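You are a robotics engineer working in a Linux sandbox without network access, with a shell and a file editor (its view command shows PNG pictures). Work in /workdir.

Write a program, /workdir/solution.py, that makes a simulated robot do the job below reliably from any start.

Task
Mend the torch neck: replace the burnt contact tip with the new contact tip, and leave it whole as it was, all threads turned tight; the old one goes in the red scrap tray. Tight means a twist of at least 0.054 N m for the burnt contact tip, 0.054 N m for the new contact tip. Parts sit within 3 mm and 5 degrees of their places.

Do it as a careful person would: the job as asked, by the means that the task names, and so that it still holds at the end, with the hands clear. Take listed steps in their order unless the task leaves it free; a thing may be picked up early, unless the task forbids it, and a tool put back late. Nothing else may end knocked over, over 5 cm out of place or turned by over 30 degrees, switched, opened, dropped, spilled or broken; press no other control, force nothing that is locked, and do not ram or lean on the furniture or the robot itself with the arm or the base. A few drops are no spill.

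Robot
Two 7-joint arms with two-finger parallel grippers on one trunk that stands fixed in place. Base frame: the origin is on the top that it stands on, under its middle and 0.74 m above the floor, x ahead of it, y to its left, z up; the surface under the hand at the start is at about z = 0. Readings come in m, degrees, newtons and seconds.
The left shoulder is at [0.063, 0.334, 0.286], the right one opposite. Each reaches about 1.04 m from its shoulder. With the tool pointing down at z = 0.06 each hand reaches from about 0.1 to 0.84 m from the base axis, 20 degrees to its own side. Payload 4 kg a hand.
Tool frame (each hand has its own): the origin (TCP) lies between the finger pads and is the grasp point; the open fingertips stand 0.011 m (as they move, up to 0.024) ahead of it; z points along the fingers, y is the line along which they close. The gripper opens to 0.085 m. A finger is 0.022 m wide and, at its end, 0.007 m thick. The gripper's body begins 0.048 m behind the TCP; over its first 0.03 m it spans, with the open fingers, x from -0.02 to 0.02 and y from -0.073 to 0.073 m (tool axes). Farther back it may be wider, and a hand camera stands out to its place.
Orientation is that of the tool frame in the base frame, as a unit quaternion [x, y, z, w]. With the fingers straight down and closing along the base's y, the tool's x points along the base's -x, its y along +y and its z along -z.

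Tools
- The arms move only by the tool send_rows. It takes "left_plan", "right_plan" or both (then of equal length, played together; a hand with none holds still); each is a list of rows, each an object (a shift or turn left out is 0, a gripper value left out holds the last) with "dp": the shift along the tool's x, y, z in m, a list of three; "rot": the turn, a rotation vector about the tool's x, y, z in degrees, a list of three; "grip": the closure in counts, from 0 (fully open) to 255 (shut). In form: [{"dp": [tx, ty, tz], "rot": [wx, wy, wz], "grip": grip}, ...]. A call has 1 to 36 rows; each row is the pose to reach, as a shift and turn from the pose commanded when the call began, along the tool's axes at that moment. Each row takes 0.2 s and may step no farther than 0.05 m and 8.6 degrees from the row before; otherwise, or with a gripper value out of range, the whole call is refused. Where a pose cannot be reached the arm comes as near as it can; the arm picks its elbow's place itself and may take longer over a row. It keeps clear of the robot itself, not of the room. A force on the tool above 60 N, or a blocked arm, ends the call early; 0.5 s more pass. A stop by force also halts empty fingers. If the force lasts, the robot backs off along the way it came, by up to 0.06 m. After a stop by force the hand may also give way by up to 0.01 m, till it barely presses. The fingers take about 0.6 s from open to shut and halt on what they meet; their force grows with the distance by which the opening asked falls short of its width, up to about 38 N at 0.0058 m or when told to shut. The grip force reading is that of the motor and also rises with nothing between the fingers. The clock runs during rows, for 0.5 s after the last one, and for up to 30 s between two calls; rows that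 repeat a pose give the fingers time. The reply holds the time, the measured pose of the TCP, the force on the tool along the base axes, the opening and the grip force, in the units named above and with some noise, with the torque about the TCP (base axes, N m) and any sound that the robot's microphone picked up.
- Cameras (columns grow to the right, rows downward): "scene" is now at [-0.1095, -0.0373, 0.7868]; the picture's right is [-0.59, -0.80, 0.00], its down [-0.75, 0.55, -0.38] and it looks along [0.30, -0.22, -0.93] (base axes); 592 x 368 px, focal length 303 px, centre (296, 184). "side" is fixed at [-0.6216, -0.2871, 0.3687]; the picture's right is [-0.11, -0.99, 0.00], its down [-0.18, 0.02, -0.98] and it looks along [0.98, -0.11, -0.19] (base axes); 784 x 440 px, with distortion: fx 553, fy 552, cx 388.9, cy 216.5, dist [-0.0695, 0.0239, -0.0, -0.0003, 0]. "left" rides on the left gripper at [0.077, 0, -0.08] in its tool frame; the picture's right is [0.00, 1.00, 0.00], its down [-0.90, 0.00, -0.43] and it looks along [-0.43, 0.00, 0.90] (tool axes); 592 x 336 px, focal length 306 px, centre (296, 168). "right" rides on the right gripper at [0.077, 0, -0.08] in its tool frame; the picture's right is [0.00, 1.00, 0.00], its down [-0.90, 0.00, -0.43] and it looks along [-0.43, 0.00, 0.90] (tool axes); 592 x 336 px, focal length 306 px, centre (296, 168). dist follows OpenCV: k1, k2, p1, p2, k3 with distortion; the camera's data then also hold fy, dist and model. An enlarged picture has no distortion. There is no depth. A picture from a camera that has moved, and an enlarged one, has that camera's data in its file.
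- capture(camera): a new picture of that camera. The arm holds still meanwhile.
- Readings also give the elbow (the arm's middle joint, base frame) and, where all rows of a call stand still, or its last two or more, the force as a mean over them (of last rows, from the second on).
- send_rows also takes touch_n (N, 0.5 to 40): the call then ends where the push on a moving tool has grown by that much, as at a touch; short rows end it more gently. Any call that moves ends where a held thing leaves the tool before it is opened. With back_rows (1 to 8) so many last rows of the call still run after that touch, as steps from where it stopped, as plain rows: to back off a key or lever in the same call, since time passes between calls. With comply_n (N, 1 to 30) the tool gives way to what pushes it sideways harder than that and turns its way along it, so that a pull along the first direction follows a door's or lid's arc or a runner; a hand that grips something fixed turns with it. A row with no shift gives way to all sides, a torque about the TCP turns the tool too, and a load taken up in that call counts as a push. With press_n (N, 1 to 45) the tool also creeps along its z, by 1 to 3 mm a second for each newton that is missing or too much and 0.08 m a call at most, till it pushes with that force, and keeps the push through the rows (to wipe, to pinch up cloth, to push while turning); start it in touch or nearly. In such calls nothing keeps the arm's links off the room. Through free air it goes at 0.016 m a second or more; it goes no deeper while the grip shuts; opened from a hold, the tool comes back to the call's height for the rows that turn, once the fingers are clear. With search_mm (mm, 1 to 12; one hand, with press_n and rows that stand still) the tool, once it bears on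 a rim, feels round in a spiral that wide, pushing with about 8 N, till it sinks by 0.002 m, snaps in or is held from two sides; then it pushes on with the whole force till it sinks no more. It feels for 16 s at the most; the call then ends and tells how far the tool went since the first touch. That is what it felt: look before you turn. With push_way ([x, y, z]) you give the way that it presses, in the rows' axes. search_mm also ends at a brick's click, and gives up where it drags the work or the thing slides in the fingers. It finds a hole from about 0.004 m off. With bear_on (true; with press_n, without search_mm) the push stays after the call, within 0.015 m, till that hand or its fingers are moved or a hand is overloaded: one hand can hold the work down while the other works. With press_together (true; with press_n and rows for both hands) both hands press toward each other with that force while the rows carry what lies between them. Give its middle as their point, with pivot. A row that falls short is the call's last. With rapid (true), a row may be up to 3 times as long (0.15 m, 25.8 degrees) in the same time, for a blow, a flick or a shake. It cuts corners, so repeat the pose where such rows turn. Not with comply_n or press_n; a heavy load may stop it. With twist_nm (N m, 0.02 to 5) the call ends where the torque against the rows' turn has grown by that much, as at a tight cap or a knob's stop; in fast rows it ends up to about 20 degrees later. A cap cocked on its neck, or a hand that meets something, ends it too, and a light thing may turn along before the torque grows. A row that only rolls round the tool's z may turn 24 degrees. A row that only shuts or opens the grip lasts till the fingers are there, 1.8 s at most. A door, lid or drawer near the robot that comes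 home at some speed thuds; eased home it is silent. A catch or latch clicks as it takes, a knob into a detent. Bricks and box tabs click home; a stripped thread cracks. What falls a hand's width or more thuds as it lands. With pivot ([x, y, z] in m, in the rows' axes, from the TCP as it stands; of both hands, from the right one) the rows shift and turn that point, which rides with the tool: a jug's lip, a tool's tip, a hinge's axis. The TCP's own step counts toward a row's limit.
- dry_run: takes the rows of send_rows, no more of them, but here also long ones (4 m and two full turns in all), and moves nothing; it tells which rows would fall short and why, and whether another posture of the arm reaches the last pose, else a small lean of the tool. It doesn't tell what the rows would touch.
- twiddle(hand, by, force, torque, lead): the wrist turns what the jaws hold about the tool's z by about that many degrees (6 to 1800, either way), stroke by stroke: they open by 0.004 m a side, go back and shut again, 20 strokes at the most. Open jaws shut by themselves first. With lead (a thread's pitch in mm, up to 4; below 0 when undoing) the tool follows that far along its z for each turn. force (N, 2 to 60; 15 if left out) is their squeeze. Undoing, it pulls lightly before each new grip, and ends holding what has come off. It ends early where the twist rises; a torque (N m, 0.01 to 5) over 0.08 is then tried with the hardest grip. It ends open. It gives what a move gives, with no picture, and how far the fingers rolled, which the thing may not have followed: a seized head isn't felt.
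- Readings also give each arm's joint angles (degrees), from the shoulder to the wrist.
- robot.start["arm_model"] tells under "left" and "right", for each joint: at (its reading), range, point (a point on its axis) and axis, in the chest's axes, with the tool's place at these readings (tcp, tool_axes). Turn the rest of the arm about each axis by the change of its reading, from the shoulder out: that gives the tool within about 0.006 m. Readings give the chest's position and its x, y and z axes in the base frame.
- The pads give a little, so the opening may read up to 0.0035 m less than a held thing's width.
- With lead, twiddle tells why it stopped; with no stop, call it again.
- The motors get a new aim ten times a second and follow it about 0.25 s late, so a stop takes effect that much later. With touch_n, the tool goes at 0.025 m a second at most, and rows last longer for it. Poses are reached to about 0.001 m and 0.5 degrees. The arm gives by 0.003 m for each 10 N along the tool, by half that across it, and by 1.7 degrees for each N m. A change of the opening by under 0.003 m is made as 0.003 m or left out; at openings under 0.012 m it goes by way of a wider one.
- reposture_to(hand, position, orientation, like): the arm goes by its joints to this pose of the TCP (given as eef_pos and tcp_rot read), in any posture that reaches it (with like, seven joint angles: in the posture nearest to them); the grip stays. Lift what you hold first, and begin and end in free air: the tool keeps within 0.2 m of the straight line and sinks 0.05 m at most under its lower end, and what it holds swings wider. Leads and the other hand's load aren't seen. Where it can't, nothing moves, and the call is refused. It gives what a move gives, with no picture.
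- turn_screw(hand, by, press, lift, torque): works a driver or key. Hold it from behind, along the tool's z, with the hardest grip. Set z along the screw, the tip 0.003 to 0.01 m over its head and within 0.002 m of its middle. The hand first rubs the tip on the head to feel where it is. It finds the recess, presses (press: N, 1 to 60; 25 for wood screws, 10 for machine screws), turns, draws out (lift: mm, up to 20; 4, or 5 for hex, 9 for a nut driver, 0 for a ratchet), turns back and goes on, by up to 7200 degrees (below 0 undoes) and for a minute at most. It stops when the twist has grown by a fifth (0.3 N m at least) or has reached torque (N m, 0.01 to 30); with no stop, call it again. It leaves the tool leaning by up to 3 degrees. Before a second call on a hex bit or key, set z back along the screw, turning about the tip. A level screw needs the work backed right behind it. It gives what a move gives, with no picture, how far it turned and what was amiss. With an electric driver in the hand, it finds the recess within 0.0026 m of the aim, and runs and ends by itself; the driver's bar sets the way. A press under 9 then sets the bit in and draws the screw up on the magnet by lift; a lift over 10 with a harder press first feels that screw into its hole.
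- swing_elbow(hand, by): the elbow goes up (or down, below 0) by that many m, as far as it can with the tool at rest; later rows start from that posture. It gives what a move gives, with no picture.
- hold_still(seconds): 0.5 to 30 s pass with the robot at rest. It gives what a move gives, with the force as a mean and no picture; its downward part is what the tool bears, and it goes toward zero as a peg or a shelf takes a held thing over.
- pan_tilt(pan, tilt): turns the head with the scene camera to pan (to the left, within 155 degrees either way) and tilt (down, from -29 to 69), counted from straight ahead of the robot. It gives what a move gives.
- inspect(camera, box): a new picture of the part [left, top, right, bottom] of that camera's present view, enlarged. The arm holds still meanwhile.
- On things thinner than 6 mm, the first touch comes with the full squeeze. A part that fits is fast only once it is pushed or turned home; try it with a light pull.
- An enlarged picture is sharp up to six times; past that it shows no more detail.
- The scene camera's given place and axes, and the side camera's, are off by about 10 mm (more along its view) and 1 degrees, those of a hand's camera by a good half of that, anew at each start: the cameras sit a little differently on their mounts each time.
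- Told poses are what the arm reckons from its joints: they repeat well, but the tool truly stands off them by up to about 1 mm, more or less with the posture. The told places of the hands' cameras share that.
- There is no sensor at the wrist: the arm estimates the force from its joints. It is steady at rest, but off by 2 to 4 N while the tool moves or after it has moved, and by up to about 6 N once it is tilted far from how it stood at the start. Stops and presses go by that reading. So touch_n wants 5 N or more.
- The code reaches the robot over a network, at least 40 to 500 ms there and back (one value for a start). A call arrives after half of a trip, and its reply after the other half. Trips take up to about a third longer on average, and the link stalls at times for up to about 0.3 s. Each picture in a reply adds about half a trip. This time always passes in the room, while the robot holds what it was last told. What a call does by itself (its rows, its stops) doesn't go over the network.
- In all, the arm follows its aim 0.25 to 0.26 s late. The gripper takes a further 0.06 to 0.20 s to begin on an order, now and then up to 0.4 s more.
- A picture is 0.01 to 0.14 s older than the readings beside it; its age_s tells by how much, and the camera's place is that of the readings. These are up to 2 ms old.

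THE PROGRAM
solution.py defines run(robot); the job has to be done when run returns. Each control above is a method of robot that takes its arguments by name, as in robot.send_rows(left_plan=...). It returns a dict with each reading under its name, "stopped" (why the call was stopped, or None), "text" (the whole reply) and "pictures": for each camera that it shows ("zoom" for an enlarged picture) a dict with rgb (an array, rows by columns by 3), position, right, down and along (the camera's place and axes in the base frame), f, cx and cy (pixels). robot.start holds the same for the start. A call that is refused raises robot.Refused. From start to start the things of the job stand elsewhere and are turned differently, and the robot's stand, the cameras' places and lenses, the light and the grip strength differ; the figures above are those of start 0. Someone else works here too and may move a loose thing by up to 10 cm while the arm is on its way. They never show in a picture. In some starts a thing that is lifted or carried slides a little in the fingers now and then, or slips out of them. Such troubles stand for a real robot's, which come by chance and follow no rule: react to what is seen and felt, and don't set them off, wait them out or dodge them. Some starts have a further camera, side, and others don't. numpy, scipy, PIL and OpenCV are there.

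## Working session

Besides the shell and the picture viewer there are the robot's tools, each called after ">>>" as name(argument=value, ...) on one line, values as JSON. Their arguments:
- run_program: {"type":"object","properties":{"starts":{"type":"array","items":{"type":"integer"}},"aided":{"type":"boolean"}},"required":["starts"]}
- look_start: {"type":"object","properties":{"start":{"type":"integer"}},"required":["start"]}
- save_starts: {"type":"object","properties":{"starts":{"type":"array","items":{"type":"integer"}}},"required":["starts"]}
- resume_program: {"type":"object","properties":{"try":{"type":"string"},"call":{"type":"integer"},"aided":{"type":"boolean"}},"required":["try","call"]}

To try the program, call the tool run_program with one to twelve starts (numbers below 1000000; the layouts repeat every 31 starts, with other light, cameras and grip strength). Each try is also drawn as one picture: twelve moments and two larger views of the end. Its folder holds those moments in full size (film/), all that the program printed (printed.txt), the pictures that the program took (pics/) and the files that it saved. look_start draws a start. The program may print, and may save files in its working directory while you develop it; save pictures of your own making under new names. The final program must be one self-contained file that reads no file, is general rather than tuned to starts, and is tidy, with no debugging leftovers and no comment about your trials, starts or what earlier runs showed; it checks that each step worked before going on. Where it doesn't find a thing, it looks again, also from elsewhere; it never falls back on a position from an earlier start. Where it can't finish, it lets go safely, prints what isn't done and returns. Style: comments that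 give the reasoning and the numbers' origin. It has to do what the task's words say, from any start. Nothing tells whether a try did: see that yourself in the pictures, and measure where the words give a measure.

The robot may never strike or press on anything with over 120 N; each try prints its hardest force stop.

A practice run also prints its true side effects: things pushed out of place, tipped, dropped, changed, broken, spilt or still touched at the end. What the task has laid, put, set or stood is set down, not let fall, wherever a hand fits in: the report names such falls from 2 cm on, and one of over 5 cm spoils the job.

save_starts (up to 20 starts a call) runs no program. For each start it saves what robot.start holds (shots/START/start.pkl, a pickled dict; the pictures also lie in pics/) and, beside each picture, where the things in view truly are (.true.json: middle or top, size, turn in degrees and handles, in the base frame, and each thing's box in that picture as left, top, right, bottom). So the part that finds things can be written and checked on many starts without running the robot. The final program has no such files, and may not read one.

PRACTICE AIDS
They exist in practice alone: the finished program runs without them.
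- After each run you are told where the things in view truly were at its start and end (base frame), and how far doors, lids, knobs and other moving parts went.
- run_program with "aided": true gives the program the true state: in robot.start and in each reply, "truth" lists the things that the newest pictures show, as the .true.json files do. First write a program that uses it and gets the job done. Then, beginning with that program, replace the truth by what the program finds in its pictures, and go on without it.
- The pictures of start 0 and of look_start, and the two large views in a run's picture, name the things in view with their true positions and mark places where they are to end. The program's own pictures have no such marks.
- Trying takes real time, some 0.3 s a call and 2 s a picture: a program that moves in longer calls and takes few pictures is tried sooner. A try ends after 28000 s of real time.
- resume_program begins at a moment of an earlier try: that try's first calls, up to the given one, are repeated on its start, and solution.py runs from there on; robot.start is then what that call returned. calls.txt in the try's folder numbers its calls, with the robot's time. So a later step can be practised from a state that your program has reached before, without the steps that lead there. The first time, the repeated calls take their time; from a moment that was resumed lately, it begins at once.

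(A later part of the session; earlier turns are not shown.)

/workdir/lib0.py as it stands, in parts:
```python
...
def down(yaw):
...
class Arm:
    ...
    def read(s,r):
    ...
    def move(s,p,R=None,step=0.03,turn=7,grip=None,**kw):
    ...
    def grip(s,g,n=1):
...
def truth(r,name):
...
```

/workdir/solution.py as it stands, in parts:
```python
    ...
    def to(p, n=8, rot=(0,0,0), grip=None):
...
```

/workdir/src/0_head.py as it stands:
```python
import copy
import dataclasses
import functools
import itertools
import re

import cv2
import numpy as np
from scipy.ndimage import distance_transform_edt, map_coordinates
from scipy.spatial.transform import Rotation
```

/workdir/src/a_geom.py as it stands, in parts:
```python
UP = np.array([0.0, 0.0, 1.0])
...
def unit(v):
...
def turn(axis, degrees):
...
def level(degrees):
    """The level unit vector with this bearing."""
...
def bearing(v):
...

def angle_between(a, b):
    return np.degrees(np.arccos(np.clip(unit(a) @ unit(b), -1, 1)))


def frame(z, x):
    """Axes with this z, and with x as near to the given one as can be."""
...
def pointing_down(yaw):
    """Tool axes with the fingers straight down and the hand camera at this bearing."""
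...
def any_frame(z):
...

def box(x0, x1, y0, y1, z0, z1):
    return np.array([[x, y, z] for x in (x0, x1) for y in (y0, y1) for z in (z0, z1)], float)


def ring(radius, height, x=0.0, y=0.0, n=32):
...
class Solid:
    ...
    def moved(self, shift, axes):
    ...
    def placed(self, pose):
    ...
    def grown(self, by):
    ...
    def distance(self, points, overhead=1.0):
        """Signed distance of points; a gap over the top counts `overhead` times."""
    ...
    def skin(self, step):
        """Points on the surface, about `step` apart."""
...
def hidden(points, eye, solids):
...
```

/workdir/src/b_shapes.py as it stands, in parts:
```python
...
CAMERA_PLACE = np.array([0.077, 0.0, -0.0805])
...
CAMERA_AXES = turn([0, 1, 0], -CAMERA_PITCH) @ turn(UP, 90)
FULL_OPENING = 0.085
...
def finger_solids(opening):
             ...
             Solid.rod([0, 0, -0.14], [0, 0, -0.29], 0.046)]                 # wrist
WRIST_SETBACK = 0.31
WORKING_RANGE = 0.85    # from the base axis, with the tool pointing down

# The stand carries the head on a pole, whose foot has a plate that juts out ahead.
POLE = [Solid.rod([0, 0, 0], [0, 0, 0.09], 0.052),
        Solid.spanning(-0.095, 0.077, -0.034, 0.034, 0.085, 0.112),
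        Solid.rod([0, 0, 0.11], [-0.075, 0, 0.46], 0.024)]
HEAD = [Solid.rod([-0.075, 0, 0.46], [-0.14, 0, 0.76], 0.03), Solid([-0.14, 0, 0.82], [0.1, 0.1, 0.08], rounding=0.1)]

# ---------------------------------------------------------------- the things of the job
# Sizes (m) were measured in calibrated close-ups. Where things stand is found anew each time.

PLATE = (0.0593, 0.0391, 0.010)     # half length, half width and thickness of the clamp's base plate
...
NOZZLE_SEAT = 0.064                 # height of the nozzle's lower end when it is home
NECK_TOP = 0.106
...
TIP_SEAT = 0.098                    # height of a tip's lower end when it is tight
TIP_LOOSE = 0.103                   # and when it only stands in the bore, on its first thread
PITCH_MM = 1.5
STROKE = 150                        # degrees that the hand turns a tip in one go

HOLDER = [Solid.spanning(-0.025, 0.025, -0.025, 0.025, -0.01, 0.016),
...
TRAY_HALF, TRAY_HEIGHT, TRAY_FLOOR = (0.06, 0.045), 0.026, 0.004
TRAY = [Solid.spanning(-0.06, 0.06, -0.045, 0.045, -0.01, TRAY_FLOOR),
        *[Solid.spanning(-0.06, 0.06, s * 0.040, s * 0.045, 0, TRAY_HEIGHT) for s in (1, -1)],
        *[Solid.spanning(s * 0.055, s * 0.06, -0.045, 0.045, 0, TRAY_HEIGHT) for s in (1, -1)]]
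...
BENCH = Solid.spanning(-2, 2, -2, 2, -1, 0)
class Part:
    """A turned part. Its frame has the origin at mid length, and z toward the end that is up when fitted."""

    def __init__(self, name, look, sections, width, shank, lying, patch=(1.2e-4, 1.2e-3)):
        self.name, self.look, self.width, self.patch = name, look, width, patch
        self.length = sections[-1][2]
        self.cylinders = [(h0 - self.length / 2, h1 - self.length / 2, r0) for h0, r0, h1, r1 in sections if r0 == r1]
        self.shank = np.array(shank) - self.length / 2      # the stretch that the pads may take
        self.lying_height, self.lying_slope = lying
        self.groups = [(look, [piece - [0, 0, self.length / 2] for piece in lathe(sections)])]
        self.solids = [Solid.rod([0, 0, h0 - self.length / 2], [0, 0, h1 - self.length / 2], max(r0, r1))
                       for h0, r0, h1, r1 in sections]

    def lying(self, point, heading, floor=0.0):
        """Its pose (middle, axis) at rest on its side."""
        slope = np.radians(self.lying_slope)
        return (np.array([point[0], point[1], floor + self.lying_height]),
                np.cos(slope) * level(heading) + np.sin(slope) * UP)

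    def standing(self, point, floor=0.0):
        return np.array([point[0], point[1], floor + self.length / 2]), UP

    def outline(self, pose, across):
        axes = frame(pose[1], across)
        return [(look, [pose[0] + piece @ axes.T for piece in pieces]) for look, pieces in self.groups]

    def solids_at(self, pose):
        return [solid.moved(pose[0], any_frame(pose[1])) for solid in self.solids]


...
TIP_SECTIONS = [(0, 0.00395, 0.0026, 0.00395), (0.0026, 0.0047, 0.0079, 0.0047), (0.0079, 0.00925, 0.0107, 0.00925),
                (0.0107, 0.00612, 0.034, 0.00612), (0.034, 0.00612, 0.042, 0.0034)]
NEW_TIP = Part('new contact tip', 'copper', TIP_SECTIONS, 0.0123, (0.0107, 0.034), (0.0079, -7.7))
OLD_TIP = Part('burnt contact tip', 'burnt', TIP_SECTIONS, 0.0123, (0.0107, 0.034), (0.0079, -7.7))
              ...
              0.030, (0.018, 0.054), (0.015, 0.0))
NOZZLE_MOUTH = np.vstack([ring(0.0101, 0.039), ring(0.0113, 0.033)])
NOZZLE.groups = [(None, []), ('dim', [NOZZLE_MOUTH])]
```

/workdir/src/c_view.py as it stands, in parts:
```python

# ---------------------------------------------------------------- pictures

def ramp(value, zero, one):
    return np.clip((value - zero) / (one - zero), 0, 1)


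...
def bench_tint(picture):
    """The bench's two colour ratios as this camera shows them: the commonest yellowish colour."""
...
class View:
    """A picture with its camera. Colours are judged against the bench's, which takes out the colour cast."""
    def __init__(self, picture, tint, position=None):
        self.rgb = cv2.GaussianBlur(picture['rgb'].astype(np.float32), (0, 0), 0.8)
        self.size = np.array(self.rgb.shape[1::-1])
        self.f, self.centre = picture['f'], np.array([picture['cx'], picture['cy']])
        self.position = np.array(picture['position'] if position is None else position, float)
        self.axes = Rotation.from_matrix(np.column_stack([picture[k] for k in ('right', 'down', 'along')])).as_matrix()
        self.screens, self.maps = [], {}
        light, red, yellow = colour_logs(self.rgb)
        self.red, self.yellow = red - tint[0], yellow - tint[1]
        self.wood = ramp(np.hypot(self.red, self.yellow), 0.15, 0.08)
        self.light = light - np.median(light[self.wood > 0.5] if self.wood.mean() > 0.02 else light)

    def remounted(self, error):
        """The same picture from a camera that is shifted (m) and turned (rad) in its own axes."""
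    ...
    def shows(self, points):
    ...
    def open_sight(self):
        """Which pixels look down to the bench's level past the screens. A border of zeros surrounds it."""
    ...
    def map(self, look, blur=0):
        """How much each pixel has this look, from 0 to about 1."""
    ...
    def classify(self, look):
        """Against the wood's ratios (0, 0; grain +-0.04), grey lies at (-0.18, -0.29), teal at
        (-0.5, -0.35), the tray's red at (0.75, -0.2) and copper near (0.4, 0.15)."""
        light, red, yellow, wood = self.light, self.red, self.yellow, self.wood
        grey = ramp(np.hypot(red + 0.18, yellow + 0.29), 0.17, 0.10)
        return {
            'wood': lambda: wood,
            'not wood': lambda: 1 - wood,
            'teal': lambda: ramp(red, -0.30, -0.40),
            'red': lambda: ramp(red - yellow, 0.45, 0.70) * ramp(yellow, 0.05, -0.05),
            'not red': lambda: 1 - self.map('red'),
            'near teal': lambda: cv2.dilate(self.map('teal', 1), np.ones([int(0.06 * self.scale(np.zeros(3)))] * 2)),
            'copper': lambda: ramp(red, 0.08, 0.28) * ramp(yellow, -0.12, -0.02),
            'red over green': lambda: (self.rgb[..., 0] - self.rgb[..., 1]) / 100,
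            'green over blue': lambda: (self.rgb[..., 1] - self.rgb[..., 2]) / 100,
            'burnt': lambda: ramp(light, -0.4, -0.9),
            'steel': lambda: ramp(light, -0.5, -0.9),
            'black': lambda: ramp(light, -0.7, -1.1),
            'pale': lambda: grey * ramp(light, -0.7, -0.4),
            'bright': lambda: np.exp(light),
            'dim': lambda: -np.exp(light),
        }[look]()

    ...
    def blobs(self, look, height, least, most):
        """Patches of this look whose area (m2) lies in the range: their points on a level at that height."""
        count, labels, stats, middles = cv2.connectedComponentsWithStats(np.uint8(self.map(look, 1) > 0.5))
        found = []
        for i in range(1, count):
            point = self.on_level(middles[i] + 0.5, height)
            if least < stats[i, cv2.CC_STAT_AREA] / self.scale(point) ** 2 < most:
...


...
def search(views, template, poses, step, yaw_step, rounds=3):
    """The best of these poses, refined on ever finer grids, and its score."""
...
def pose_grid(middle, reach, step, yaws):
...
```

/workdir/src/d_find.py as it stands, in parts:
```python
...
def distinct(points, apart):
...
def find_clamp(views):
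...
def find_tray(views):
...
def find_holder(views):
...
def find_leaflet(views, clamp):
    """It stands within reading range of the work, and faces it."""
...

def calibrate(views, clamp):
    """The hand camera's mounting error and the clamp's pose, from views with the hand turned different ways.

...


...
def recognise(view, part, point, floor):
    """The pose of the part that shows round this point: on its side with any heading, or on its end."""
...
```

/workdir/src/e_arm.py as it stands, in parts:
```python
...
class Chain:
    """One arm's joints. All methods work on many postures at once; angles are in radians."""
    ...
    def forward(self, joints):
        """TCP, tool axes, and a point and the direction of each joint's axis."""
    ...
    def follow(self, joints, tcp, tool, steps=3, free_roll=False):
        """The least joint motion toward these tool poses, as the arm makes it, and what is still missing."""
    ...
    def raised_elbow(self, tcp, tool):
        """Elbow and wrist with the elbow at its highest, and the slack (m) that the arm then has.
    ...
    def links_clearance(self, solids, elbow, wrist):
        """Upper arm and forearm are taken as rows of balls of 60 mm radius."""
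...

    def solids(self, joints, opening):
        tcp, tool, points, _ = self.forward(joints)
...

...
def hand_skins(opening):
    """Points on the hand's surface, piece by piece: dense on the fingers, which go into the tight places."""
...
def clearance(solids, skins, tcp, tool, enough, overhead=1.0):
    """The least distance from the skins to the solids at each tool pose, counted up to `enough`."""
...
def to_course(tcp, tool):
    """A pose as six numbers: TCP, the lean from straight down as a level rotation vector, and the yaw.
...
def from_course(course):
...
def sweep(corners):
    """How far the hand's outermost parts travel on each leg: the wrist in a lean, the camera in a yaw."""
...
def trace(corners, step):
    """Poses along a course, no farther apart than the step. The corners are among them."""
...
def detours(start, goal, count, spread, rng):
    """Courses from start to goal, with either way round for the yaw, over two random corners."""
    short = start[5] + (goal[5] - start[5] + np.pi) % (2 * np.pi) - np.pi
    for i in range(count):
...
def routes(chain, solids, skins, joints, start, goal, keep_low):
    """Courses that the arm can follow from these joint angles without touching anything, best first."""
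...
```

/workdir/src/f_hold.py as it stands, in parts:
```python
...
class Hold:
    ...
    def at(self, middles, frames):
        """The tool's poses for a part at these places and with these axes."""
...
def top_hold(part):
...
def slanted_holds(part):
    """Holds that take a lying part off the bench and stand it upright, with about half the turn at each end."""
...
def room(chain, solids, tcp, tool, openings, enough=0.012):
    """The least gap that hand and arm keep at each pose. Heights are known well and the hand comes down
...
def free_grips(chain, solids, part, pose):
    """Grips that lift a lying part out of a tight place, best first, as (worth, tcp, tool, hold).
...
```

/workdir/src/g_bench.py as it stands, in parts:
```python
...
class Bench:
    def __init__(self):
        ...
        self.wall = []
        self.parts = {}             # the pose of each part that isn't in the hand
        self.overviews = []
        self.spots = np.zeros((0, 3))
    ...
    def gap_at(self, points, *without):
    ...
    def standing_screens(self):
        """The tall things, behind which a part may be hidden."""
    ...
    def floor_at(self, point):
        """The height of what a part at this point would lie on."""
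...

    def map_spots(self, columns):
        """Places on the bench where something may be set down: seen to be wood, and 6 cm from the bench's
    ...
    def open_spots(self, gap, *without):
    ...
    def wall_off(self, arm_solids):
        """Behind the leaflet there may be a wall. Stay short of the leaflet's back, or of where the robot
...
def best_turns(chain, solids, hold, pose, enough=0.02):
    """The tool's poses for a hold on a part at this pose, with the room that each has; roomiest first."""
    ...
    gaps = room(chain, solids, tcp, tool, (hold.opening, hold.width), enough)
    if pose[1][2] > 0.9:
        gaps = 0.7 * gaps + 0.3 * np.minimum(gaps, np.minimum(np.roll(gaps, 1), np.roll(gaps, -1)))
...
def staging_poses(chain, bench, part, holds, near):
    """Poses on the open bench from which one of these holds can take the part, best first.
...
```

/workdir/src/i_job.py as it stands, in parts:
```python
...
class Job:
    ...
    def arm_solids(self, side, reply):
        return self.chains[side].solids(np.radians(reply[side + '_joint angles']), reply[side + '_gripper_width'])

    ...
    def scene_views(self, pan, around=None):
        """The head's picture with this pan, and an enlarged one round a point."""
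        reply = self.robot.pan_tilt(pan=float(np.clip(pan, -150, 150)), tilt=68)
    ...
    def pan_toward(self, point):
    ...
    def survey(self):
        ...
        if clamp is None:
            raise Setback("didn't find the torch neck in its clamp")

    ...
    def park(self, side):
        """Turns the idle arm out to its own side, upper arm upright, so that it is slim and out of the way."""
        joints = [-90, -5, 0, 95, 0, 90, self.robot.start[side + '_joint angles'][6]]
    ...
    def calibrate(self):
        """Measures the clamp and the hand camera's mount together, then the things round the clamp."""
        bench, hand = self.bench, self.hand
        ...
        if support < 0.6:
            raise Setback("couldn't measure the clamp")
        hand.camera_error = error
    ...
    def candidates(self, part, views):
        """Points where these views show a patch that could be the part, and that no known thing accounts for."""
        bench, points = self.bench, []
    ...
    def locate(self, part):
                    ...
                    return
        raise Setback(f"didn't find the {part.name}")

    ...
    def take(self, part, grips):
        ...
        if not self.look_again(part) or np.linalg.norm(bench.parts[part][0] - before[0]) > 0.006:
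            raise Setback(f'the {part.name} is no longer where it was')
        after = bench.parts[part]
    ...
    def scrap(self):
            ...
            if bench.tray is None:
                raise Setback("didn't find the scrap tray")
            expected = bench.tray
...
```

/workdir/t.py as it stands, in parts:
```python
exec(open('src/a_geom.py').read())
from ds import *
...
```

View /workdir/v/a.png

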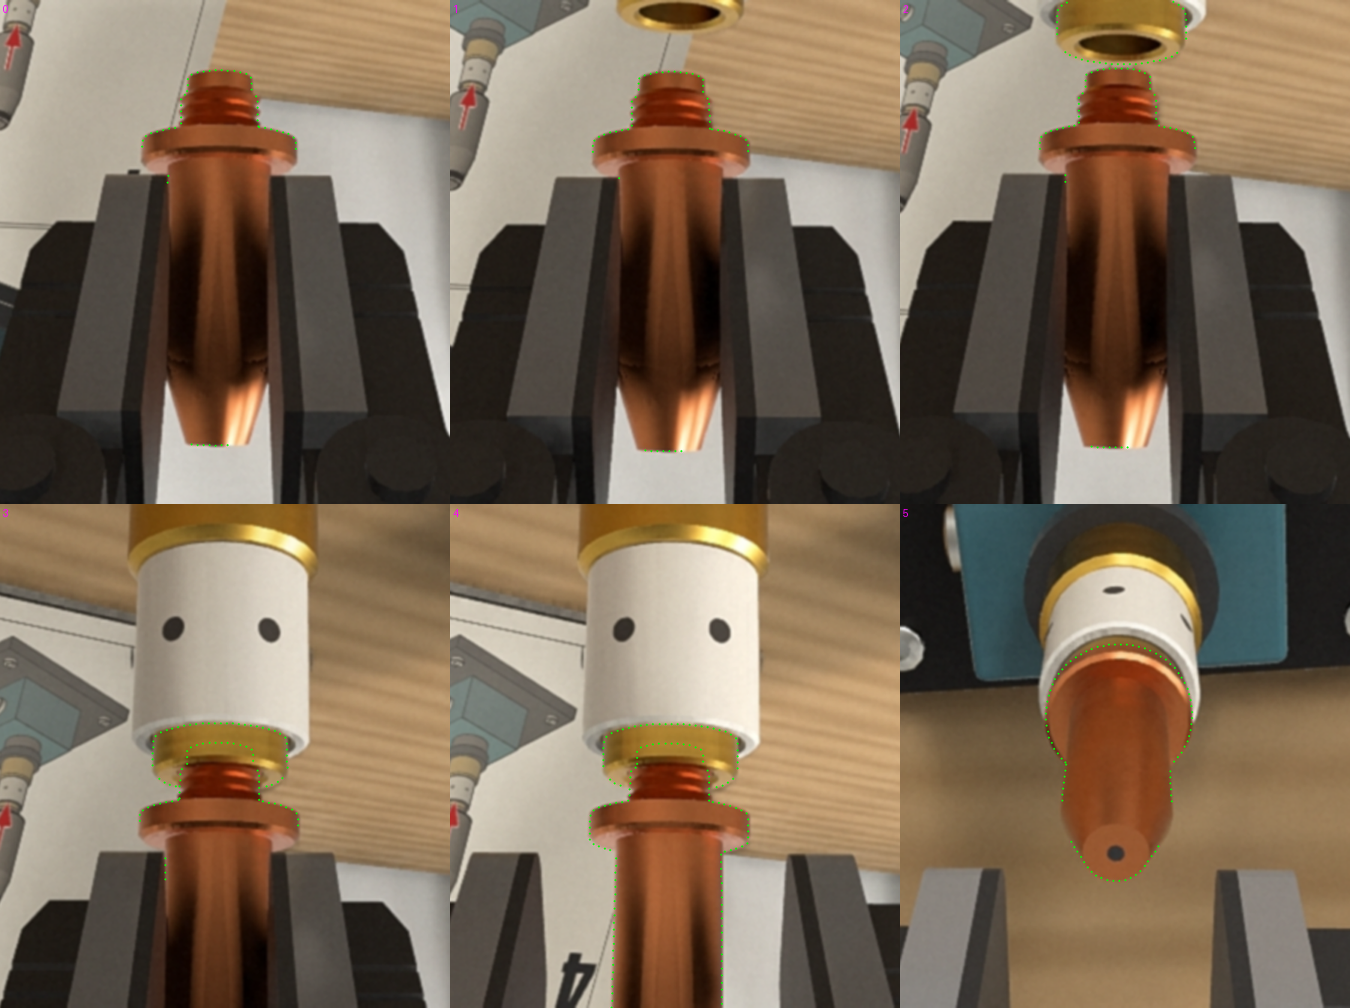

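```bash
cd /workdir && python3 - <<'EOF'
p='src/b_shapes.py'; s=open(p).read()
s=s.replace('''    """A turned part. Its frame has the origin at mid length, and z toward the end that is up when fitted."""

    def __init__(self, name, look, sections, width, shank, lying, patch=(1.2e-4, 1.2e-3)):
        self.name, self.look, self.width, self.patch = name, look, width, patch
''','''    """A turned part. Its frame has the origin at mid length, and z toward the end that is up when fitted.

    It is spotted by the first of its looks and outlined by the second."""

    def __init__(self, name, looks, sections, seat, width=0.0, shank=(0, 0), lying=(0, 0)):
        self.name, self.look, self.seat, self.width = name, looks[0], seat, width
''')
s=s.replace("self.groups = [(look, [piece","self.groups = [(looks[1], [piece")
a=s.index("NEW_TIP = Part("); b=s.index("NOZZLE_MOUTH =")
s=s[:a]+'''TIP_SIZES = dict(seat=TIP_SEAT, width=0.0123, shank=(0.0107, 0.034), lying=(0.0079, -7.7))
NEW_TIP = Part('new contact tip', ('copper', 'red over green'), TIP_SECTIONS, **TIP_SIZES)
OLD_TIP = Part('burnt contact tip', ('burnt', 'dim'), TIP_SECTIONS, **TIP_SIZES)
NECK_RING = Part('brass top of the neck', (None, 'green over blue'),
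                 [(0, 0.008, 0.0036, 0.008), (0.0036, 0.008, 0.0043, 0.0073)], seat=NECK_TOP - 0.0043)
NOZZLE = Part('nozzle', ('steel', None), [(0, 0.015, 0.054, 0.015), (0.054, 0.015, 0.078, 0.0101)],
              seat=NOZZLE_SEAT, width=0.030, shank=(0.018, 0.054), lying=(0.015, 0.0))
'''+s[b:]
s=s.replace("STROKE = 150                        # degrees that the hand turns a tip in one go\n","")
open(p,'w').write(s)

p='src/c_view.py'; s=open(p).read()
s=s.replace("""cv2.connectedComponentsWithStats(np.uint8(self.map(look, 1) > 0.5))""","""cv2.connectedComponentsWithStats(
            np.uint8(self.map(look, 1) > 0.5) * self.open_sight[1:-1, 1:-1])""")
s=s.replace("""'burnt': lambda: ramp(light, -0.4, -0.9),""","""'burnt': lambda: ramp(light, -0.4, -0.9) * ramp(red, 0.55, 0.35) * ramp(red, -0.35, -0.2),""")
open(p,'w').write(s)

p='src/g_bench.py'; s=open(p).read()
s=s.replace('''    def map_spots(''','''    def over_neck(self, pose):
        return np.linalg.norm(pose[0][:2] - self.clamp[:2]) < 0.02

    def in_tray(self, pose):
        return TRAY[0].placed(self.tray).distance(pose[0] * [1, 1, 0]) < -0.002

    def map_spots(''')
open(p,'w').write(s)

p='src/a_geom.py'; s=open(p).read()
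s=s.replace('''def box(x0''','''def upright(pose):
    return pose[1][2] > 0.9


def box(x0''')
open(p,'w').write(s)
p='src/f_hold.py'; s=open(p).read()
s=s.replace("if pose[1][2] > 0.9:","if upright(pose):")
open(p,'w').write(s)
p='src/g_bench.py'; s=open(p).read()
s=s.replace("if pose[1][2] > 0.9:","if upright(pose):")
open(p,'w').write(s)
EOF
cat > src/h_hand.py <<'EOF'


# ---------------------------------------------------------------- the working hand

class Setback(Exception):
    """Something went otherwise than planned; the step can be tried again."""


class NoWay(Setback):
    """The arm found no clear way, and hasn't moved."""


class Hand:
    def __init__(self, robot, side, bench):
        self.robot, self.side, self.bench = robot, side, bench
        self.chain = Chain(robot.start, side)
        self.part = self.hold = None    # what it holds, and how
        self.camera_error, self.tint = np.zeros(6), None
        self.lens = View(robot.start['pictures'][side], (0, 0))
        self.note(robot.start)

    def note(self, reply):
        self.reply, self.stopped = reply, reply['stopped']
        self.tcp = np.array(reply[self.side + '_eef_pos'])
        self.tool = Rotation.from_quat(reply[self.side + '_tcp_rot']).as_matrix()
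        self.joints = np.radians(reply[self.side + '_joint angles'])
        self.width = reply[self.side + '_gripper_width']

    # ---- jaws

    def rest(self):
        """Lets the arm come to rest. The jaws shut further if their load has slipped out."""
        stopped = self.stopped
        self.note(self.robot.hold_still(seconds=0.5))
        self.stopped = stopped
        if self.part and self.width < self.part.width / 2:
            part, self.part = self.part, None
            self.bench.last_seen[part] = self.part_pose()
            raise Setback(f'the {part.name} slipped out of the fingers')

    def send(self, rows, **options):
        self.note(self.robot.send_rows(**{self.side + '_plan': rows}, **options))
        if self.part and (self.stopped or self.width < self.part.width / 2):
            self.rest()

    def part_pose(self):
        axes = self.tool @ self.hold.tool.T
        return self.tcp - axes @ self.hold.tcp, axes[:, 2]

    def set_opening(self, opening):
        if abs(opening - self.width) > 0.001:
            self.send([{'grip': int(np.clip(round(255 * (1 - opening / FULL_OPENING)), 0, 255))}])

    def grasp(self, part, hold):
        self.send([{'grip': 255}])
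        if self.width < part.width / 2:
            self.set_opening(hold.opening)
            return False
        self.part, self.hold = part, hold
        self.bench.forget(part)
        return True

    def release(self):
        self.bench.parts[self.part], self.part = self.part_pose(), None
        self.set_opening(max(self.hold.opening, self.width + 0.01))

    def skins(self):
        skins = hand_skins(round(self.width, 3))
        if self.part:
            skins = skins + [(solid.skin(0.005) - self.hold.tcp) @ self.hold.tool for solid in self.part.solids]
        return skins

    # ---- short moves

    def rows(self, course):
        """Rows count from the pose last commanded. Reckoning them from the measured one makes up for the sag."""
        tcp, tool = from_course(course)
        turns = Rotation.from_matrix(self.tool.T @ tool).as_rotvec(degrees=True)
        return [{'dp': list(shift), 'rot': list(rot)} for shift, rot in zip((tcp - self.tcp) @ self.tool, turns)]

    def run(self, corners, step=0.035, **options):
        """Follows a course, at most 8 degrees a row. False if it was stopped or fell short."""
        course = []
        for a, b in zip(corners, corners[1:]):
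            angle = np.degrees(np.hypot(*(b - a)[3:5]) + abs(b[5] - a[5]))
            count = int(np.ceil(max(np.linalg.norm((b - a)[:3]) / step, angle / 8, 1)))
            course += list(np.linspace(a, b, count + 1))[1:]
        for first in range(0, len(course), 36):
            stretch = np.array(course[first:first + 36])
            self.send(self.rows(stretch), **options)
            if self.stopped or np.linalg.norm(self.tcp - stretch[-1, :3]) > 0.012:
                return False
        return True

    def slide(self, tcp, tool=None, step=0.02, **options):
        """A short straight move. The joints stick within a millimetre, so fine aiming is done on the way."""
        start, goal = to_course(self.tcp, self.tool), to_course(tcp, self.tool if tool is None else tool)
        goal[5] = start[5] + wrapped(goal[5] - start[5])
        return self.run([start, goal], step, **options)

    def feel(self, tcp, force=6.0):
        """Goes straight there unless it touches something first, and returns how far short it stopped.

        The force reading drifts by some newtons in motion, so an early touch is tried again, harder."""
        way = unit(tcp - self.tcp)
        self.slide(tcp, step=0.002, touch_n=force)
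        if self.stopped and (tcp - self.tcp) @ way > 0.007:
            self.slide(tcp, step=0.002, touch_n=force + 3)
        return (tcp - self.tcp) @ way

    def way_out(self, tcp, tool, opening, length, *without):
        """The roomier way to or from a grip: along the fingers, or upward within the plane of the pads."""
        ways = [-length * tool[:, 2], length * unit(UP - tool[:, 1] * tool[2, 1])]
        gaps = [clearance(self.bench.solids(*without), hand_skins(opening), np.linspace(tcp, tcp + way, 8)[1:],
                          np.tile(tool, (7, 1, 1)), 0.008).min() for way in ways]
        return ways[int(gaps[1] > gaps[0] + 0.001)]

    def withdraw(self, length, *without):
        self.slide(self.tcp + self.way_out(self.tcp, self.tool, round(self.width, 3), length, *without))

    # ---- long moves

    def roll_sense(self):
        """The last joint's change for a yaw to the left with the tool down."""
        return -np.sign(self.chain.ways[6] @ self.chain.tool[:, 2])

    def effort(self, tcp, tool):
        """Roughly how far away a pose is, minding that the last joint can't pass its stop."""
        start, goal = to_course(self.tcp, self.tool), to_course(tcp, tool)
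        roll = wrapped(goal[5] - start[5])
        if abs(self.joints[6] + self.roll_sense() * roll) > ROLL_LIMIT:
            roll -= 2 * np.pi * np.sign(roll)
        return sweep(np.array([start, np.append(goal[:5], start[5] + roll)]))[0]

    def ranked(self, turns, least=0.003, plenty=0.012):
        """Of these (gap, tcp, tool), the poses with enough room; the handiest first."""
        turns = sorted((option for option in turns if option[0] > least),
                       key=lambda option: self.effort(*option[1:]) - 80 * min(option[0], plenty))
        return [option[1:] for option in turns]

    def last_joint_at(self, tcp, tool):
        """About where the last joint would stand at this pose."""
        hinge, bend = np.cross(self.tool[:, 2], tool[:, 2]) + 1e-9, angle_between(self.tool[:, 2], tool[:, 2])
        joints = self.joints[None]
        for share in np.linspace(0, 1, 9)[1:]:
            unrolled = turn(hinge, share * bend) @ self.tool
            joints = self.chain.follow(joints, (self.tcp + share * (tcp - self.tcp))[None], unrolled[None], 2, True)[0]
        return wrapped(joints[0, 6] - self.roll_sense() * np.radians(bearing(unrolled.T @ tool[:, 0])))

    def raise_elbow(self):
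        """Turning the hand swings the elbow down little by little; the plans count on it being up."""
        sag = self.chain.raised_elbow(self.tcp, self.tool)[0][2] - self.reply[self.side + '_elbow'][2]
        if sag > 0.04:
            self.note(self.robot.swing_elbow(hand=self.side, by=float(sag)))

    def allowed(self, corners):
        """Whether the robot itself, which also keeps clear of its own body, would follow this course."""
        course = trace(corners, max(0.03, sweep(corners).sum() / 30))[1:]
        return 'every row is in reach' in self.robot.dry_run(**{self.side + '_plan': self.rows(course)})['text']

    def go(self, tcp, tool, then=None, roll=0.0):
        """Goes there by a clear route, if the arm can then also slide on to the point `then` and turn its last
        joint by `roll`. False if it didn't set off."""
        solids, then = [BENCH] + self.bench.solids(), tcp if then is None else then

        def leads_on(joints):
            joints = self.chain.follow(joints[None], then[None], tool[None])[0]
            elbow, wrist = self.chain.forward(joints)[2][0, 3::2, None]
            return abs(joints[0, 6] + roll) < ROLL_LIMIT + 0.1 and self.chain.links_clearance(solids, elbow, wrist) > 0

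        found = routes(self.chain, solids, self.skins(), self.joints, (self.tcp, self.tool), (tcp, tool),
                       keep_low=self.part is not None)
        for course in itertools.islice((course for course, joints in found if leads_on(joints)), 3):
            if self.allowed(np.vstack([course, [*then, *course[-1, 3:]]])):
                if not self.run(course):
                    raise Setback(f'the arm was stopped on its way ({self.stopped})')
                return True
        return False

    def go_to_one(self, options, purpose, roll=0.0):
        """Tries the options (hover point, tool axes, final point, anything) in turn, and returns the one taken."""
        self.raise_elbow()
        for option in itertools.islice(options, 10):
            if self.go(*option[:3], roll):
                return option
        raise NoWay(f'found no way to {purpose}')

    def begin_turn(self, hover, point, opening, spans, *without):
        """Hovers upright where the hand has room, at the point, to turn by one of these spans (degrees, to the
        left above 0). Returns its axes and that span."""
        self.raise_elbow()
        tools = np.array([pointing_down(yaw) for yaw in range(0, 360, 10)])
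        gaps = room(self.chain, self.bench.solids(*without), np.tile(point, (len(tools), 1)), tools, [opening], 0.03)
        rolls = np.array([self.last_joint_at(point, tool) for tool in tools])
        for span in spans:
            roll = self.roll_sense() * np.radians(span)
            least = np.min([np.roll(gaps, -np.sign(span) * k) for k in range(abs(span) // 10 + 1)], axis=0)
            turns = [(least[i], hover, tools[i]) for i in np.flatnonzero(np.abs(rolls + roll) < ROLL_LIMIT)]
            for _, tool in self.ranked(turns, 0.002, 0.015)[:4]:
                if self.go(hover, tool, point, roll):
                    return tool, span
        raise NoWay('found no room to turn the hand over the neck')

    # ---- its camera

    def view(self, picture, calibrated):
        """The told TCP and the nominal mount place the camera more steadily than the picture's own data."""
        if self.tint is None:
            self.tint = bench_tint(picture)
        view = View(picture, self.tint)
        tool = view.axes @ CAMERA_AXES.T
        view.position = self.tcp + tool @ CAMERA_PLACE
        view.screens = [solid.moved(self.tcp, tool).grown(0.0005 if calibrated else 0.006)
                        for solid in finger_solids(self.width)]
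        view.screens += [solid.grown(0.002) for solid in self.bench.robot + self.chain.column]
        return view.remounted(self.camera_error) if calibrated else view

    def overview(self, calibrated=True):
        self.rest()
        view = self.view(self.robot.capture(camera=self.side)['pictures'][self.side], calibrated)
        if self.part:
            view.screens += [solid.grown(0.004) for solid in self.part.solids_at(self.part_pose())]
        return view

    def close_up(self, point, radius, calibrated=True):
        """An enlarged picture of what lies within the radius of a point."""
        self.rest()
        self.lens.position, self.lens.axes = self.tcp + self.tool @ CAMERA_PLACE, self.tool @ CAMERA_AXES
        window = self.lens.remounted(self.camera_error).window(point, radius)
        return self.view(self.robot.inspect(camera=self.side, box=window)['pictures']['zoom'], calibrated)

    def look_at(self, point, reach, avoiding=()):
        """Brings the camera to where it sees all round the point, steeply, and not as the given views did."""
        leans = [np.eye(3)] + [turn(level(way), lean) for lean in (18, 36) for way in range(0, 360, 45)]
        tools = np.array([lean @ pointing_down(yaw) for lean in leans for yaw in range(0, 360, 30)] * 2)
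        distances = np.repeat([reach, reach + 0.08], len(tools) // 2)
        sights = tools @ turn([0, 1, 0], -18)[:, 2]     # a little above the picture's middle, clear of the fingers
        eyes = point - distances[:, None] * sights
        tcps = eyes - tools @ CAMERA_PLACE
        solids = self.bench.solids()
        gaps = room(self.chain, solids, tcps, tools, [round(self.width, 3)], 0.02)
        around = point + ring(0.018, 0.004, n=8)
        screens = [solid for solid in solids + self.chain.column if solid.distance(point) > 0.002]

        def cost(i):
            return (self.effort(tcps[i], tools[i]) + 2 * distances[i] + 1.5 * sights[i, 2] - 10 * gaps[i]
                    + 1.5 * hidden(around, eyes[i], screens).mean()
                    + sum(angle_between(sights[i], point - view.position) < 22 for view in avoiding))
        order = sorted(np.flatnonzero((gaps > 0.008) & (sights[:, 2] < -0.7)), key=cost)
        self.go_to_one(((tcps[i], tools[i], None) for i in order), 'look there')
EOF
cat > src/i_scout.py <<'EOF'


# ---------------------------------------------------------------- looking round

class Scout:
    """Keeps what is known of the bench up to date, with the head's camera and the working hand's."""

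    def __init__(self, robot):
        self.robot, self.bench, self.hand = robot, Bench(), None
        self.chains = {side: Chain(robot.start, side) for side in ('left', 'right')}
        self.scene_tint, self.scene_shift = None, np.zeros(3)
        self.sightings = {}     # the close-ups of each part where it now is

    # ---- the workplace

    def arm_solids(self, side, reply):
        return self.chains[side].solids(np.radians(reply[side + '_joint angles']), reply[side + '_gripper_width'])

    def scene_view(self, picture, reply):
        if self.scene_tint is None:
            self.scene_tint = bench_tint(picture)
        view = View(picture, self.scene_tint)
        view.position += self.scene_shift
        arms = self.arm_solids('left', reply) + self.arm_solids('right', reply)
        view.screens = [solid.grown(0.006) for solid in POLE + arms]
        return view

    def scene_views(self, pan, around=None):
        """The head's picture with this pan, and an enlarged one round a point."""
        reply = self.robot.pan_tilt(pan=float(np.clip(pan, -150, 150)), tilt=68)
        views = [self.scene_view(self.robot.capture(camera='scene')['pictures']['scene'], reply)]
        if around is not None:
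            zoom = self.robot.inspect(camera='scene', box=views[0].window(around, 0.24))
            views.append(self.scene_view(zoom['pictures']['zoom'], reply))
        return views

    def survey(self):
        bench, start = self.bench, self.robot.start
        clamp = find_clamp([self.scene_view(start['pictures']['scene'], start)])
        for pan in (0, -50, 50, -100, 100):
            if clamp is None:
                clamp = find_clamp(self.scene_views(pan))
        if clamp is None:
            raise Setback("didn't find the torch neck in its clamp")

        # An arm can't point down within 0.25 m of its own shoulder, so the farther one works.
        side, idle = ('left', 'right') if clamp[1] < 0 else ('right', 'left')
        self.hand = Hand(self.robot, side, bench)
        bench.robot = POLE + HEAD + self.arm_solids(idle, self.park(idle))
        pan = pan_toward(clamp)
        views = self.scene_views(pan + 75) + self.scene_views(pan - 75) + self.scene_views(pan, clamp * [1, 1, 0])
        closer = find_clamp(views[-2:])
        bench.clamp = clamp if closer is None else closer
        bench.leaflet, bench.tray = find_leaflet(views[:3], bench.clamp), find_tray(views[-2:])
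        bench.wall_off(self.arm_solids(side, start))
        bench.parts[NOZZLE] = NOZZLE.standing(bench.clamp, NOZZLE_SEAT)
        bench.overviews = views

    def park(self, side):
        """Turns the idle arm out to its own side, upper arm upright, so that it is slim and out of the way."""
        joints = [-90, -5, 0, 95, 0, 90, self.robot.start[side + '_joint angles'][6]]
        tcp, tool, _, _ = self.chains[side].forward(np.radians(joints))
        try:
            return self.robot.reposture_to(hand=side, position=list(tcp[0]), like=joints,
                                           orientation=list(Rotation.from_matrix(tool[0]).as_quat()))
        except self.robot.Refused:
            return self.robot.hold_still(seconds=0.5)

    def calibrate(self):
        """Measures the clamp and the hand camera's mount together, then the things round the clamp."""
        bench, hand = self.bench, self.hand
        torch, overviews, close_ups = bench.clamp * [1, 1, 0], [], []
        tool, span = hand.begin_turn(torch + 0.29 * UP, torch + 0.29 * UP, FULL_OPENING, (130, -130, 90, -90))
        for share, height in ((0, 0.29), (0.5, 0.21), (1, 0.29)):
            if share:
                hand.go(torch + height * UP, turn(UP, share * span) @ tool)
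            overviews.append(hand.overview(calibrated=False))
            close_ups.append(hand.close_up(torch + 0.06 * UP, 0.095, calibrated=False))
        near = pose_grid(bench.clamp, 0.024, 0.008, bench.clamp[2] + np.array([-5, 0, 5]))
        error, clamp, support = fit_camera_and_clamp(close_ups, search(close_ups, clamp_template, near, 0.008, 5)[0])
        if support < 0.6:
            raise Setback("couldn't measure the clamp")
        hand.camera_error = error

        # The head's camera is off by some 15 mm; the clamp shows by how much.
        shift = (clamp - bench.clamp) * [1, 1, 0]
        self.scene_shift += shift
        for view in bench.overviews:
            view.position += shift
        overviews = [view.remounted(error) for view in overviews]
        bench.clamp, bench.overviews = clamp, bench.overviews + overviews
        bench.parts[NOZZLE] = NOZZLE.standing(clamp, NOZZLE_SEAT)
        bench.holder, bench.tray = find_holder(overviews), find_tray(bench.overviews)
        if bench.leaflet is not None:
            near = pose_grid(bench.leaflet + shift, 0.02, 0.01, bench.leaflet[2] + np.arange(-6, 7, 3))
            bench.leaflet = search(bench.overviews, leaflet_template, near, 0.01, 3)[0]
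        bench.map_spots(hand.chain.column)

    # ---- loose things

    def look_round(self, hints, centre, reach):
        """Yields places with the hand camera's picture of each: the hints first, then the bench round the centre."""
        def places():
            yield from hints
            unseen = self.bench.spots
            while len(unseen):
                spot = unseen[np.argmin(np.abs(np.linalg.norm(unseen - centre, axis=1) - 0.12))]
                unseen = unseen[np.linalg.norm(unseen - spot, axis=1) > 0.7 * reach]
                yield spot

        for spot in itertools.islice(places(), 16):
            try:
                self.hand.look_at(spot, reach)
            except NoWay:
                continue
            yield spot, self.hand.overview()

    def locate_tray(self, last=None):
        centre = (self.bench.clamp if last is None else last) * [1, 1, 0]
        for _, overview in self.look_round([] if last is None else [centre], centre, 0.3):
            self.bench.tray = find_tray([overview])
            if self.bench.tray is not None:
                return
        raise Setback("didn't find the scrap tray")

    def candidates(self, part, views):
        """Points where these views show a patch that could be the part, and that no known thing accounts for."""
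        bench, points = self.bench, []
        others = bench.standing_screens() + [solid.grown(0.004) for other, pose in bench.parts.items()
                                             if other is not part for solid in other.solids_at(pose)]
        for view in views:
            points += [point for point in view.blobs(part.look, part.lying_height, 1.2e-4, 1.2e-3)
                       if np.linalg.norm(point[:2] - bench.clamp[:2]) < 0.55 and not hidden(point, view.position, others)]
        return distinct(points, 0.025)

    def close_up(self, part, point):
        view = self.hand.close_up(point, 0.75 * part.length)
        view.screens += self.bench.standing_screens()
        return view

    def locate(self, part):
        """Finds a part: where it last was, then wherever a picture hints at it, then all round."""
        bench, tried = self.bench, []
        last = bench.forget(part)
        if last is not None and bench.over_neck(last) and self.rise_on_neck(part, last) is not None:
            return
        centre = (bench.clamp if last is None else last[0]) * [1, 1, 0]

        def hints():
            if last is None:
                yield from self.candidates(part, bench.overviews[::-1])[:3]
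            yield centre
            yield from self.candidates(part, self.scene_views(pan_toward(centre), centre))[:3]

        for spot, overview in self.look_round(hints(), centre, 0.22):
            points = [point for point in self.candidates(part, [overview])
                      if sum(np.linalg.norm(point - other) < 0.02 for other in tried) < 2]
            for point in sorted(points, key=lambda point: np.linalg.norm(point - spot))[:2]:
                tried.append(point)
                view = self.close_up(part, point)
                pose, support = recognise(view, part, point, bench.floor_at(point))
                if support > 0.5:
                    bench.parts[part], self.sightings[part] = pose, [view]
                    return
        raise Setback(f"didn't find the {part.name}")

    def look_again(self, part):
        """Measures a part anew from where the hand is, if that shows it. It must still be about where it was."""
        pose = self.bench.parts[part]
        view = self.close_up(part, pose[0])
        if view.shows(np.vstack(part.outline(pose, any_frame(pose[1])[:, 0])[-1][1])).mean() < 0.3:
            return
        lean = 0.1 if upright(pose) else 4
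        alone, support = fit_part([view], part, pose, (0.003, 0.003, 0.001), lean)
        if support < 0.45 or np.linalg.norm(alone[0] - pose[0]) > 0.006:
            self.bench.forget(part)
            raise Setback(f'the {part.name} is no longer where it was')
        if upright(pose) or np.linalg.norm(alone[0] - pose[0]) > 0.003 or angle_between(alone[1], pose[1]) > 6:
            self.sightings[part], self.bench.parts[part] = [view], alone
        else:
            self.sightings[part].append(view)
            self.bench.parts[part] = fit_part(self.sightings[part], part, alone, 0.002, lean, (0.002, 0.001, 0.0006))[0]

    def rise_on_neck(self, part, last):
        """How far above its seat a part stands on the neck, as seen from above; None if it isn't there."""
        bench, hand = self.bench, self.hand
        seat = part.standing(bench.clamp, part.seat)
        expected = np.clip(last[0][2] - seat[0][2], 0, 0.02)
        bench.parts[part] = part.standing(bench.clamp, part.seat + expected)
        hand.set_opening(top_hold(part).opening)
        turns = best_turns(hand.chain, bench.solids(), top_hold(part), (seat[0] + (part.length + expected) * UP, UP))
        hand.go_to_one(((tcp, tool, None) for tcp, tool in hand.ranked(turns)[::2]), 'look at the neck')
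        view = hand.close_up(seat[0] + part.length / 3 * UP, 0.035)
        pose, support = max((fit_part([view], part, (seat[0] + rise * UP, UP), (0.0004, 0.0004, 0.004), 0.1)
                             for rise in (0, 0.006, 0.012, 0.018)), key=lambda fit: fit[1])
        if support < 0.55:
            bench.forget(part)
            return None
        bench.parts[part] = pose
        return pose[0][2] - seat[0][2]

    def is_bare(self, spot):
        """Whether the hand's camera sees nothing but wood round this spot."""
        points = spot + np.vstack([ring(radius, 0.004, n=16) for radius in (0.007, 0.014, 0.021)])
        votes, _ = self.hand.overview().votes('wood', points, 1)
        return np.mean(votes < -0.3) < 0.12

    def measure_hold(self):
        """Where the held tip really sits in the fingers. If it isn't where it was, it may have slid or swung."""
        hand = self.hand
        middle, axis = hand.part_pose()
        view = hand.close_up(middle, 0.032)
        pose, support = fit_part([view], hand.part, (middle, axis), 0.002, 4)
        if support < 0.75:
            guesses = [(middle + slid * way, turn(hand.tool[:, 1], swung) @ axis)
                       for way in (-axis, hand.tool[:, 2]) for slid in (0, 0.005, 0.01) for swung in (0, -15, 15)]
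            pose, support = max((fit_part([view], hand.part, guess, 0.004, 10) for guess in guesses), key=lambda fit: fit[1])
        if support > 0.45:
            axes = frame(pose[1], (hand.tool @ hand.hold.tool.T)[:, 0])
            hand.hold = dataclasses.replace(hand.hold, tcp=(hand.tcp - pose[0]) @ axes, tool=axes.T @ hand.tool)

    def neck_offset(self):
        """How far the neck's top seems off from here. The held tip is seen with the same errors, so they cancel."""
        expected = NECK_RING.standing(self.bench.clamp, NECK_RING.seat)
        view = self.hand.close_up(expected[0], 0.012)
        view.screens += self.hand.part.solids_at(self.hand.part_pose())
        pose, support = fit_part([view], NECK_RING, expected, 0.002, 0.1, (0.003, 0.0015, 0.0008, 0.0005))
        return (pose[0] - expected[0]) * (support > 0.5)
EOF
rm src/i_job.py; cat > src/j_job.py <<'EOF'


# ---------------------------------------------------------------- the job

class Job:
    """Each step begins from what is known at the time, so that it can be begun again after a setback."""

    def __init__(self, robot):
        self.robot, self.scout = robot, Scout(robot)
        self.bench = self.scout.bench

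    @property
    def hand(self):
        return self.scout.hand

    def find(self, part):
        """The part's pose, after a search if it has moved or was dropped."""
        if part not in self.bench.parts:
            self.scout.locate(part)
        return self.bench.parts[part]

    # ---- taking things

    def take(self, part, grips):
        """Shuts the jaws on a part with the first of these grips (tcp, tool, hold) that the arm can reach.
        Returns the way back out."""
        bench, hand = self.bench, self.hand
        if not grips:
            raise Setback(f'found no room to grip the {part.name}')
        before = bench.parts[part]
        length = 0.04 + part.length / 2 * upright(before)
        hand.set_opening(grips[0][2].opening)
        hover, tool, tcp, hold = hand.go_to_one(
            ((tcp + hand.way_out(tcp, tool, hold.opening, length, part), tool, tcp, hold) for tcp, tool, hold in grips),
            f'take the {part.name}')
        hand.set_opening(hold.opening)

        # Someone may have moved it while the arm was on its way.
        self.scout.look_again(part)
        after = bench.parts[part]
        swing = np.eye(3) if upright(before) else turn(UP, bearing(after[1]) - bearing(before[1]))
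        back, tcp, tool = swing @ (hover - tcp), after[0] + swing @ (tcp - before[0]), swing @ tool
        hand.slide(tcp + back * (1 - 0.02 / length), tool, step=0.005)
        if hand.feel(tcp, 8) > 0.003 or not hand.grasp(part, hold):
            hand.slide(hover)
            bench.forget(part)
            raise Setback(f'missed the {part.name}')
        return back

    def take_upright(self, part):
        hold = top_hold(part)
        turns = best_turns(self.hand.chain, self.bench.solids(part, NEW_TIP, OLD_TIP), hold, (self.find(part)[0], UP))
        self.take(part, [(tcp, tool, hold) for tcp, tool in self.hand.ranked(turns)[::2]])

    def pick_up(self, part, holds=()):
        """Lifts a part off the bench: with one of these holds if there is room, else any way that works."""
        bench, hand, scout = self.bench, self.hand, self.scout
        pose = self.find(part)
        if upright(pose):
            self.take_upright(part)
            hand.slide(hand.tcp + 0.015 * UP)
            return
        if bench.gap_at(pose[0], part) < 0.05:
            # In a tight place a second view, from another side, pins it down better.
            hand.look_at(pose[0], 0.2, scout.sightings[part])
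            scout.look_again(part)
        pose, solids = bench.parts[part], bench.solids(part)
        grips = [(gap - 0.001 * rank - 0.03 * abs(tool[2, 1]), tcp, tool, hold) for rank, hold in enumerate(holds)
                 for gap, tcp, tool in best_turns(hand.chain, solids + [BENCH.grown(-0.002)], hold, pose, 0.012)
                 if gap > 0.006]
        grips = sorted(grips, key=lambda grip: -grip[0])[:4]
        if grips:
            with contextlib.suppress(NoWay):
                return hand.slide(0.7 * self.take(part, [grip[1:] for grip in grips]) + hand.tcp)
        grips = sorted(free_grips(hand.chain, [BENCH] + solids, part, pose),
                       key=lambda grip: 0.002 * hand.effort(*grip[1:3]) - grip[0])
        back = self.take(part, [grip[1:] for grip in grips])
        hand.slide(hand.tcp + 0.7 * back)

    def neck_holds(self, part, goal):
        """The slanted holds with which the hand has room to stand this part upright on the neck."""
        solids = self.bench.solids(NEW_TIP, OLD_TIP, NOZZLE)
        holds = [hold for hold in slanted_holds(part) if best_turns(self.hand.chain, solids, hold, goal)[0][0] > 0.01]
        if not holds:
            raise Setback(f'found no room to stand the {part.name} upright')
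        return holds[:4]

    def bring_to_neck(self, part, goal, height):
        """Brings a part upright to this height over its goal. A lying one is taken with the fingers aslant; where
        there is no room for that, it is first laid out in the open."""
        bench, hand = self.bench, self.hand
        holds = self.neck_holds(part, goal)
        for _ in range(3):
            if hand.part is None:
                self.pick_up(part, holds)
            if hand.hold.slant < 66 and hand.hold.width == part.width:
                if part is NEW_TIP:
                    self.scout.measure_hold()
                turns = hand.ranked(best_turns(hand.chain, bench.solids(), hand.hold, goal), 0.004, 0.018)
                with contextlib.suppress(NoWay):
                    hand.go_to_one(((tcp + height * UP, tool, tcp) for tcp, tool in turns[::2]), 'the neck')
                    return
            self.lay_out(part, holds)
        raise Setback(f"couldn't get the right grip on the {part.name}")

    # ---- setting things down

    def lower(self, tcp, tool):
        """Lowers the held part by feel and lets go. It may have slid out by 2 cm, and so touch down early."""
        hand, part = self.hand, self.hand.part
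        hand.slide(tcp + 0.028 * UP, tool)
        if hand.feel(tcp - 0.005 * UP) > 0.029:
            raise Setback(f'something is in the way of the {part.name}')
        hand.release()
        hand.withdraw(0.075 if part is NOZZLE else 0.05, part)

    def set_down(self, options):
        """Sets the held part on the bench at the first of these tool poses that the arm can reach."""
        bench, hand, part = self.bench, self.hand, self.hand.part
        _, tool, tcp = hand.go_to_one(((tcp + 0.04 * UP, tool, tcp) for tcp, tool in options), f'put down the {part.name}')
        spot = hand.part_pose()[0] * [1, 1, 0]
        if not self.scout.is_bare(spot):
            bench.spots = bench.spots[np.linalg.norm(bench.spots - spot, axis=1) > 0.05]
            raise Setback(f'something lies where the {part.name} was to go')
        self.lower(tcp, tool)

    def resting_poses(self, spot, leans):
        """Tool poses that rest the held part on this spot; the hand leans where the arm needs it to."""
        hand = self.hand
        leans = [np.eye(3)] + [turn(level(way), lean) for lean in leans for way in range(0, 360, 30)]
        tools = np.array([lean @ pointing_down(yaw) for lean in leans for yaw in range(0, 360, 30)])
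        body = np.vstack(hand.skins()[-len(hand.part.solids):]) @ tools.transpose(0, 2, 1)
        tcps = spot - body.mean(1) * [1, 1, 0] - np.outer(body[..., 2].min(1), UP)
        gaps = room(hand.chain, self.bench.solids(), tcps + 0.002 * UP, tools, [hand.hold.opening])
        return hand.ranked(zip(gaps, tcps, tools))[::3]

    def lay_out(self, part, holds):
        """Lays the held part on the open bench so that one of these holds can take it."""
        bench, hand = self.bench, self.hand

        def options():
            for pose, _ in itertools.islice(staging_poses(hand.chain, bench, part, holds, hand.tcp), 0, 600, 3):
                # The part may roll about its axis, so the hand needn't keep the lean that it took it with.
                frames = np.array([turn(pose[1], spin) @ frame(pose[1], UP) for spin in range(-40, 41, 4)])
                tcp, tool = hand.hold.at(pose[0], frames)
                i = np.argmin(np.abs(tool[:, 2, 1]) if hand.hold.width < part.length else tool[:, 2, 2])
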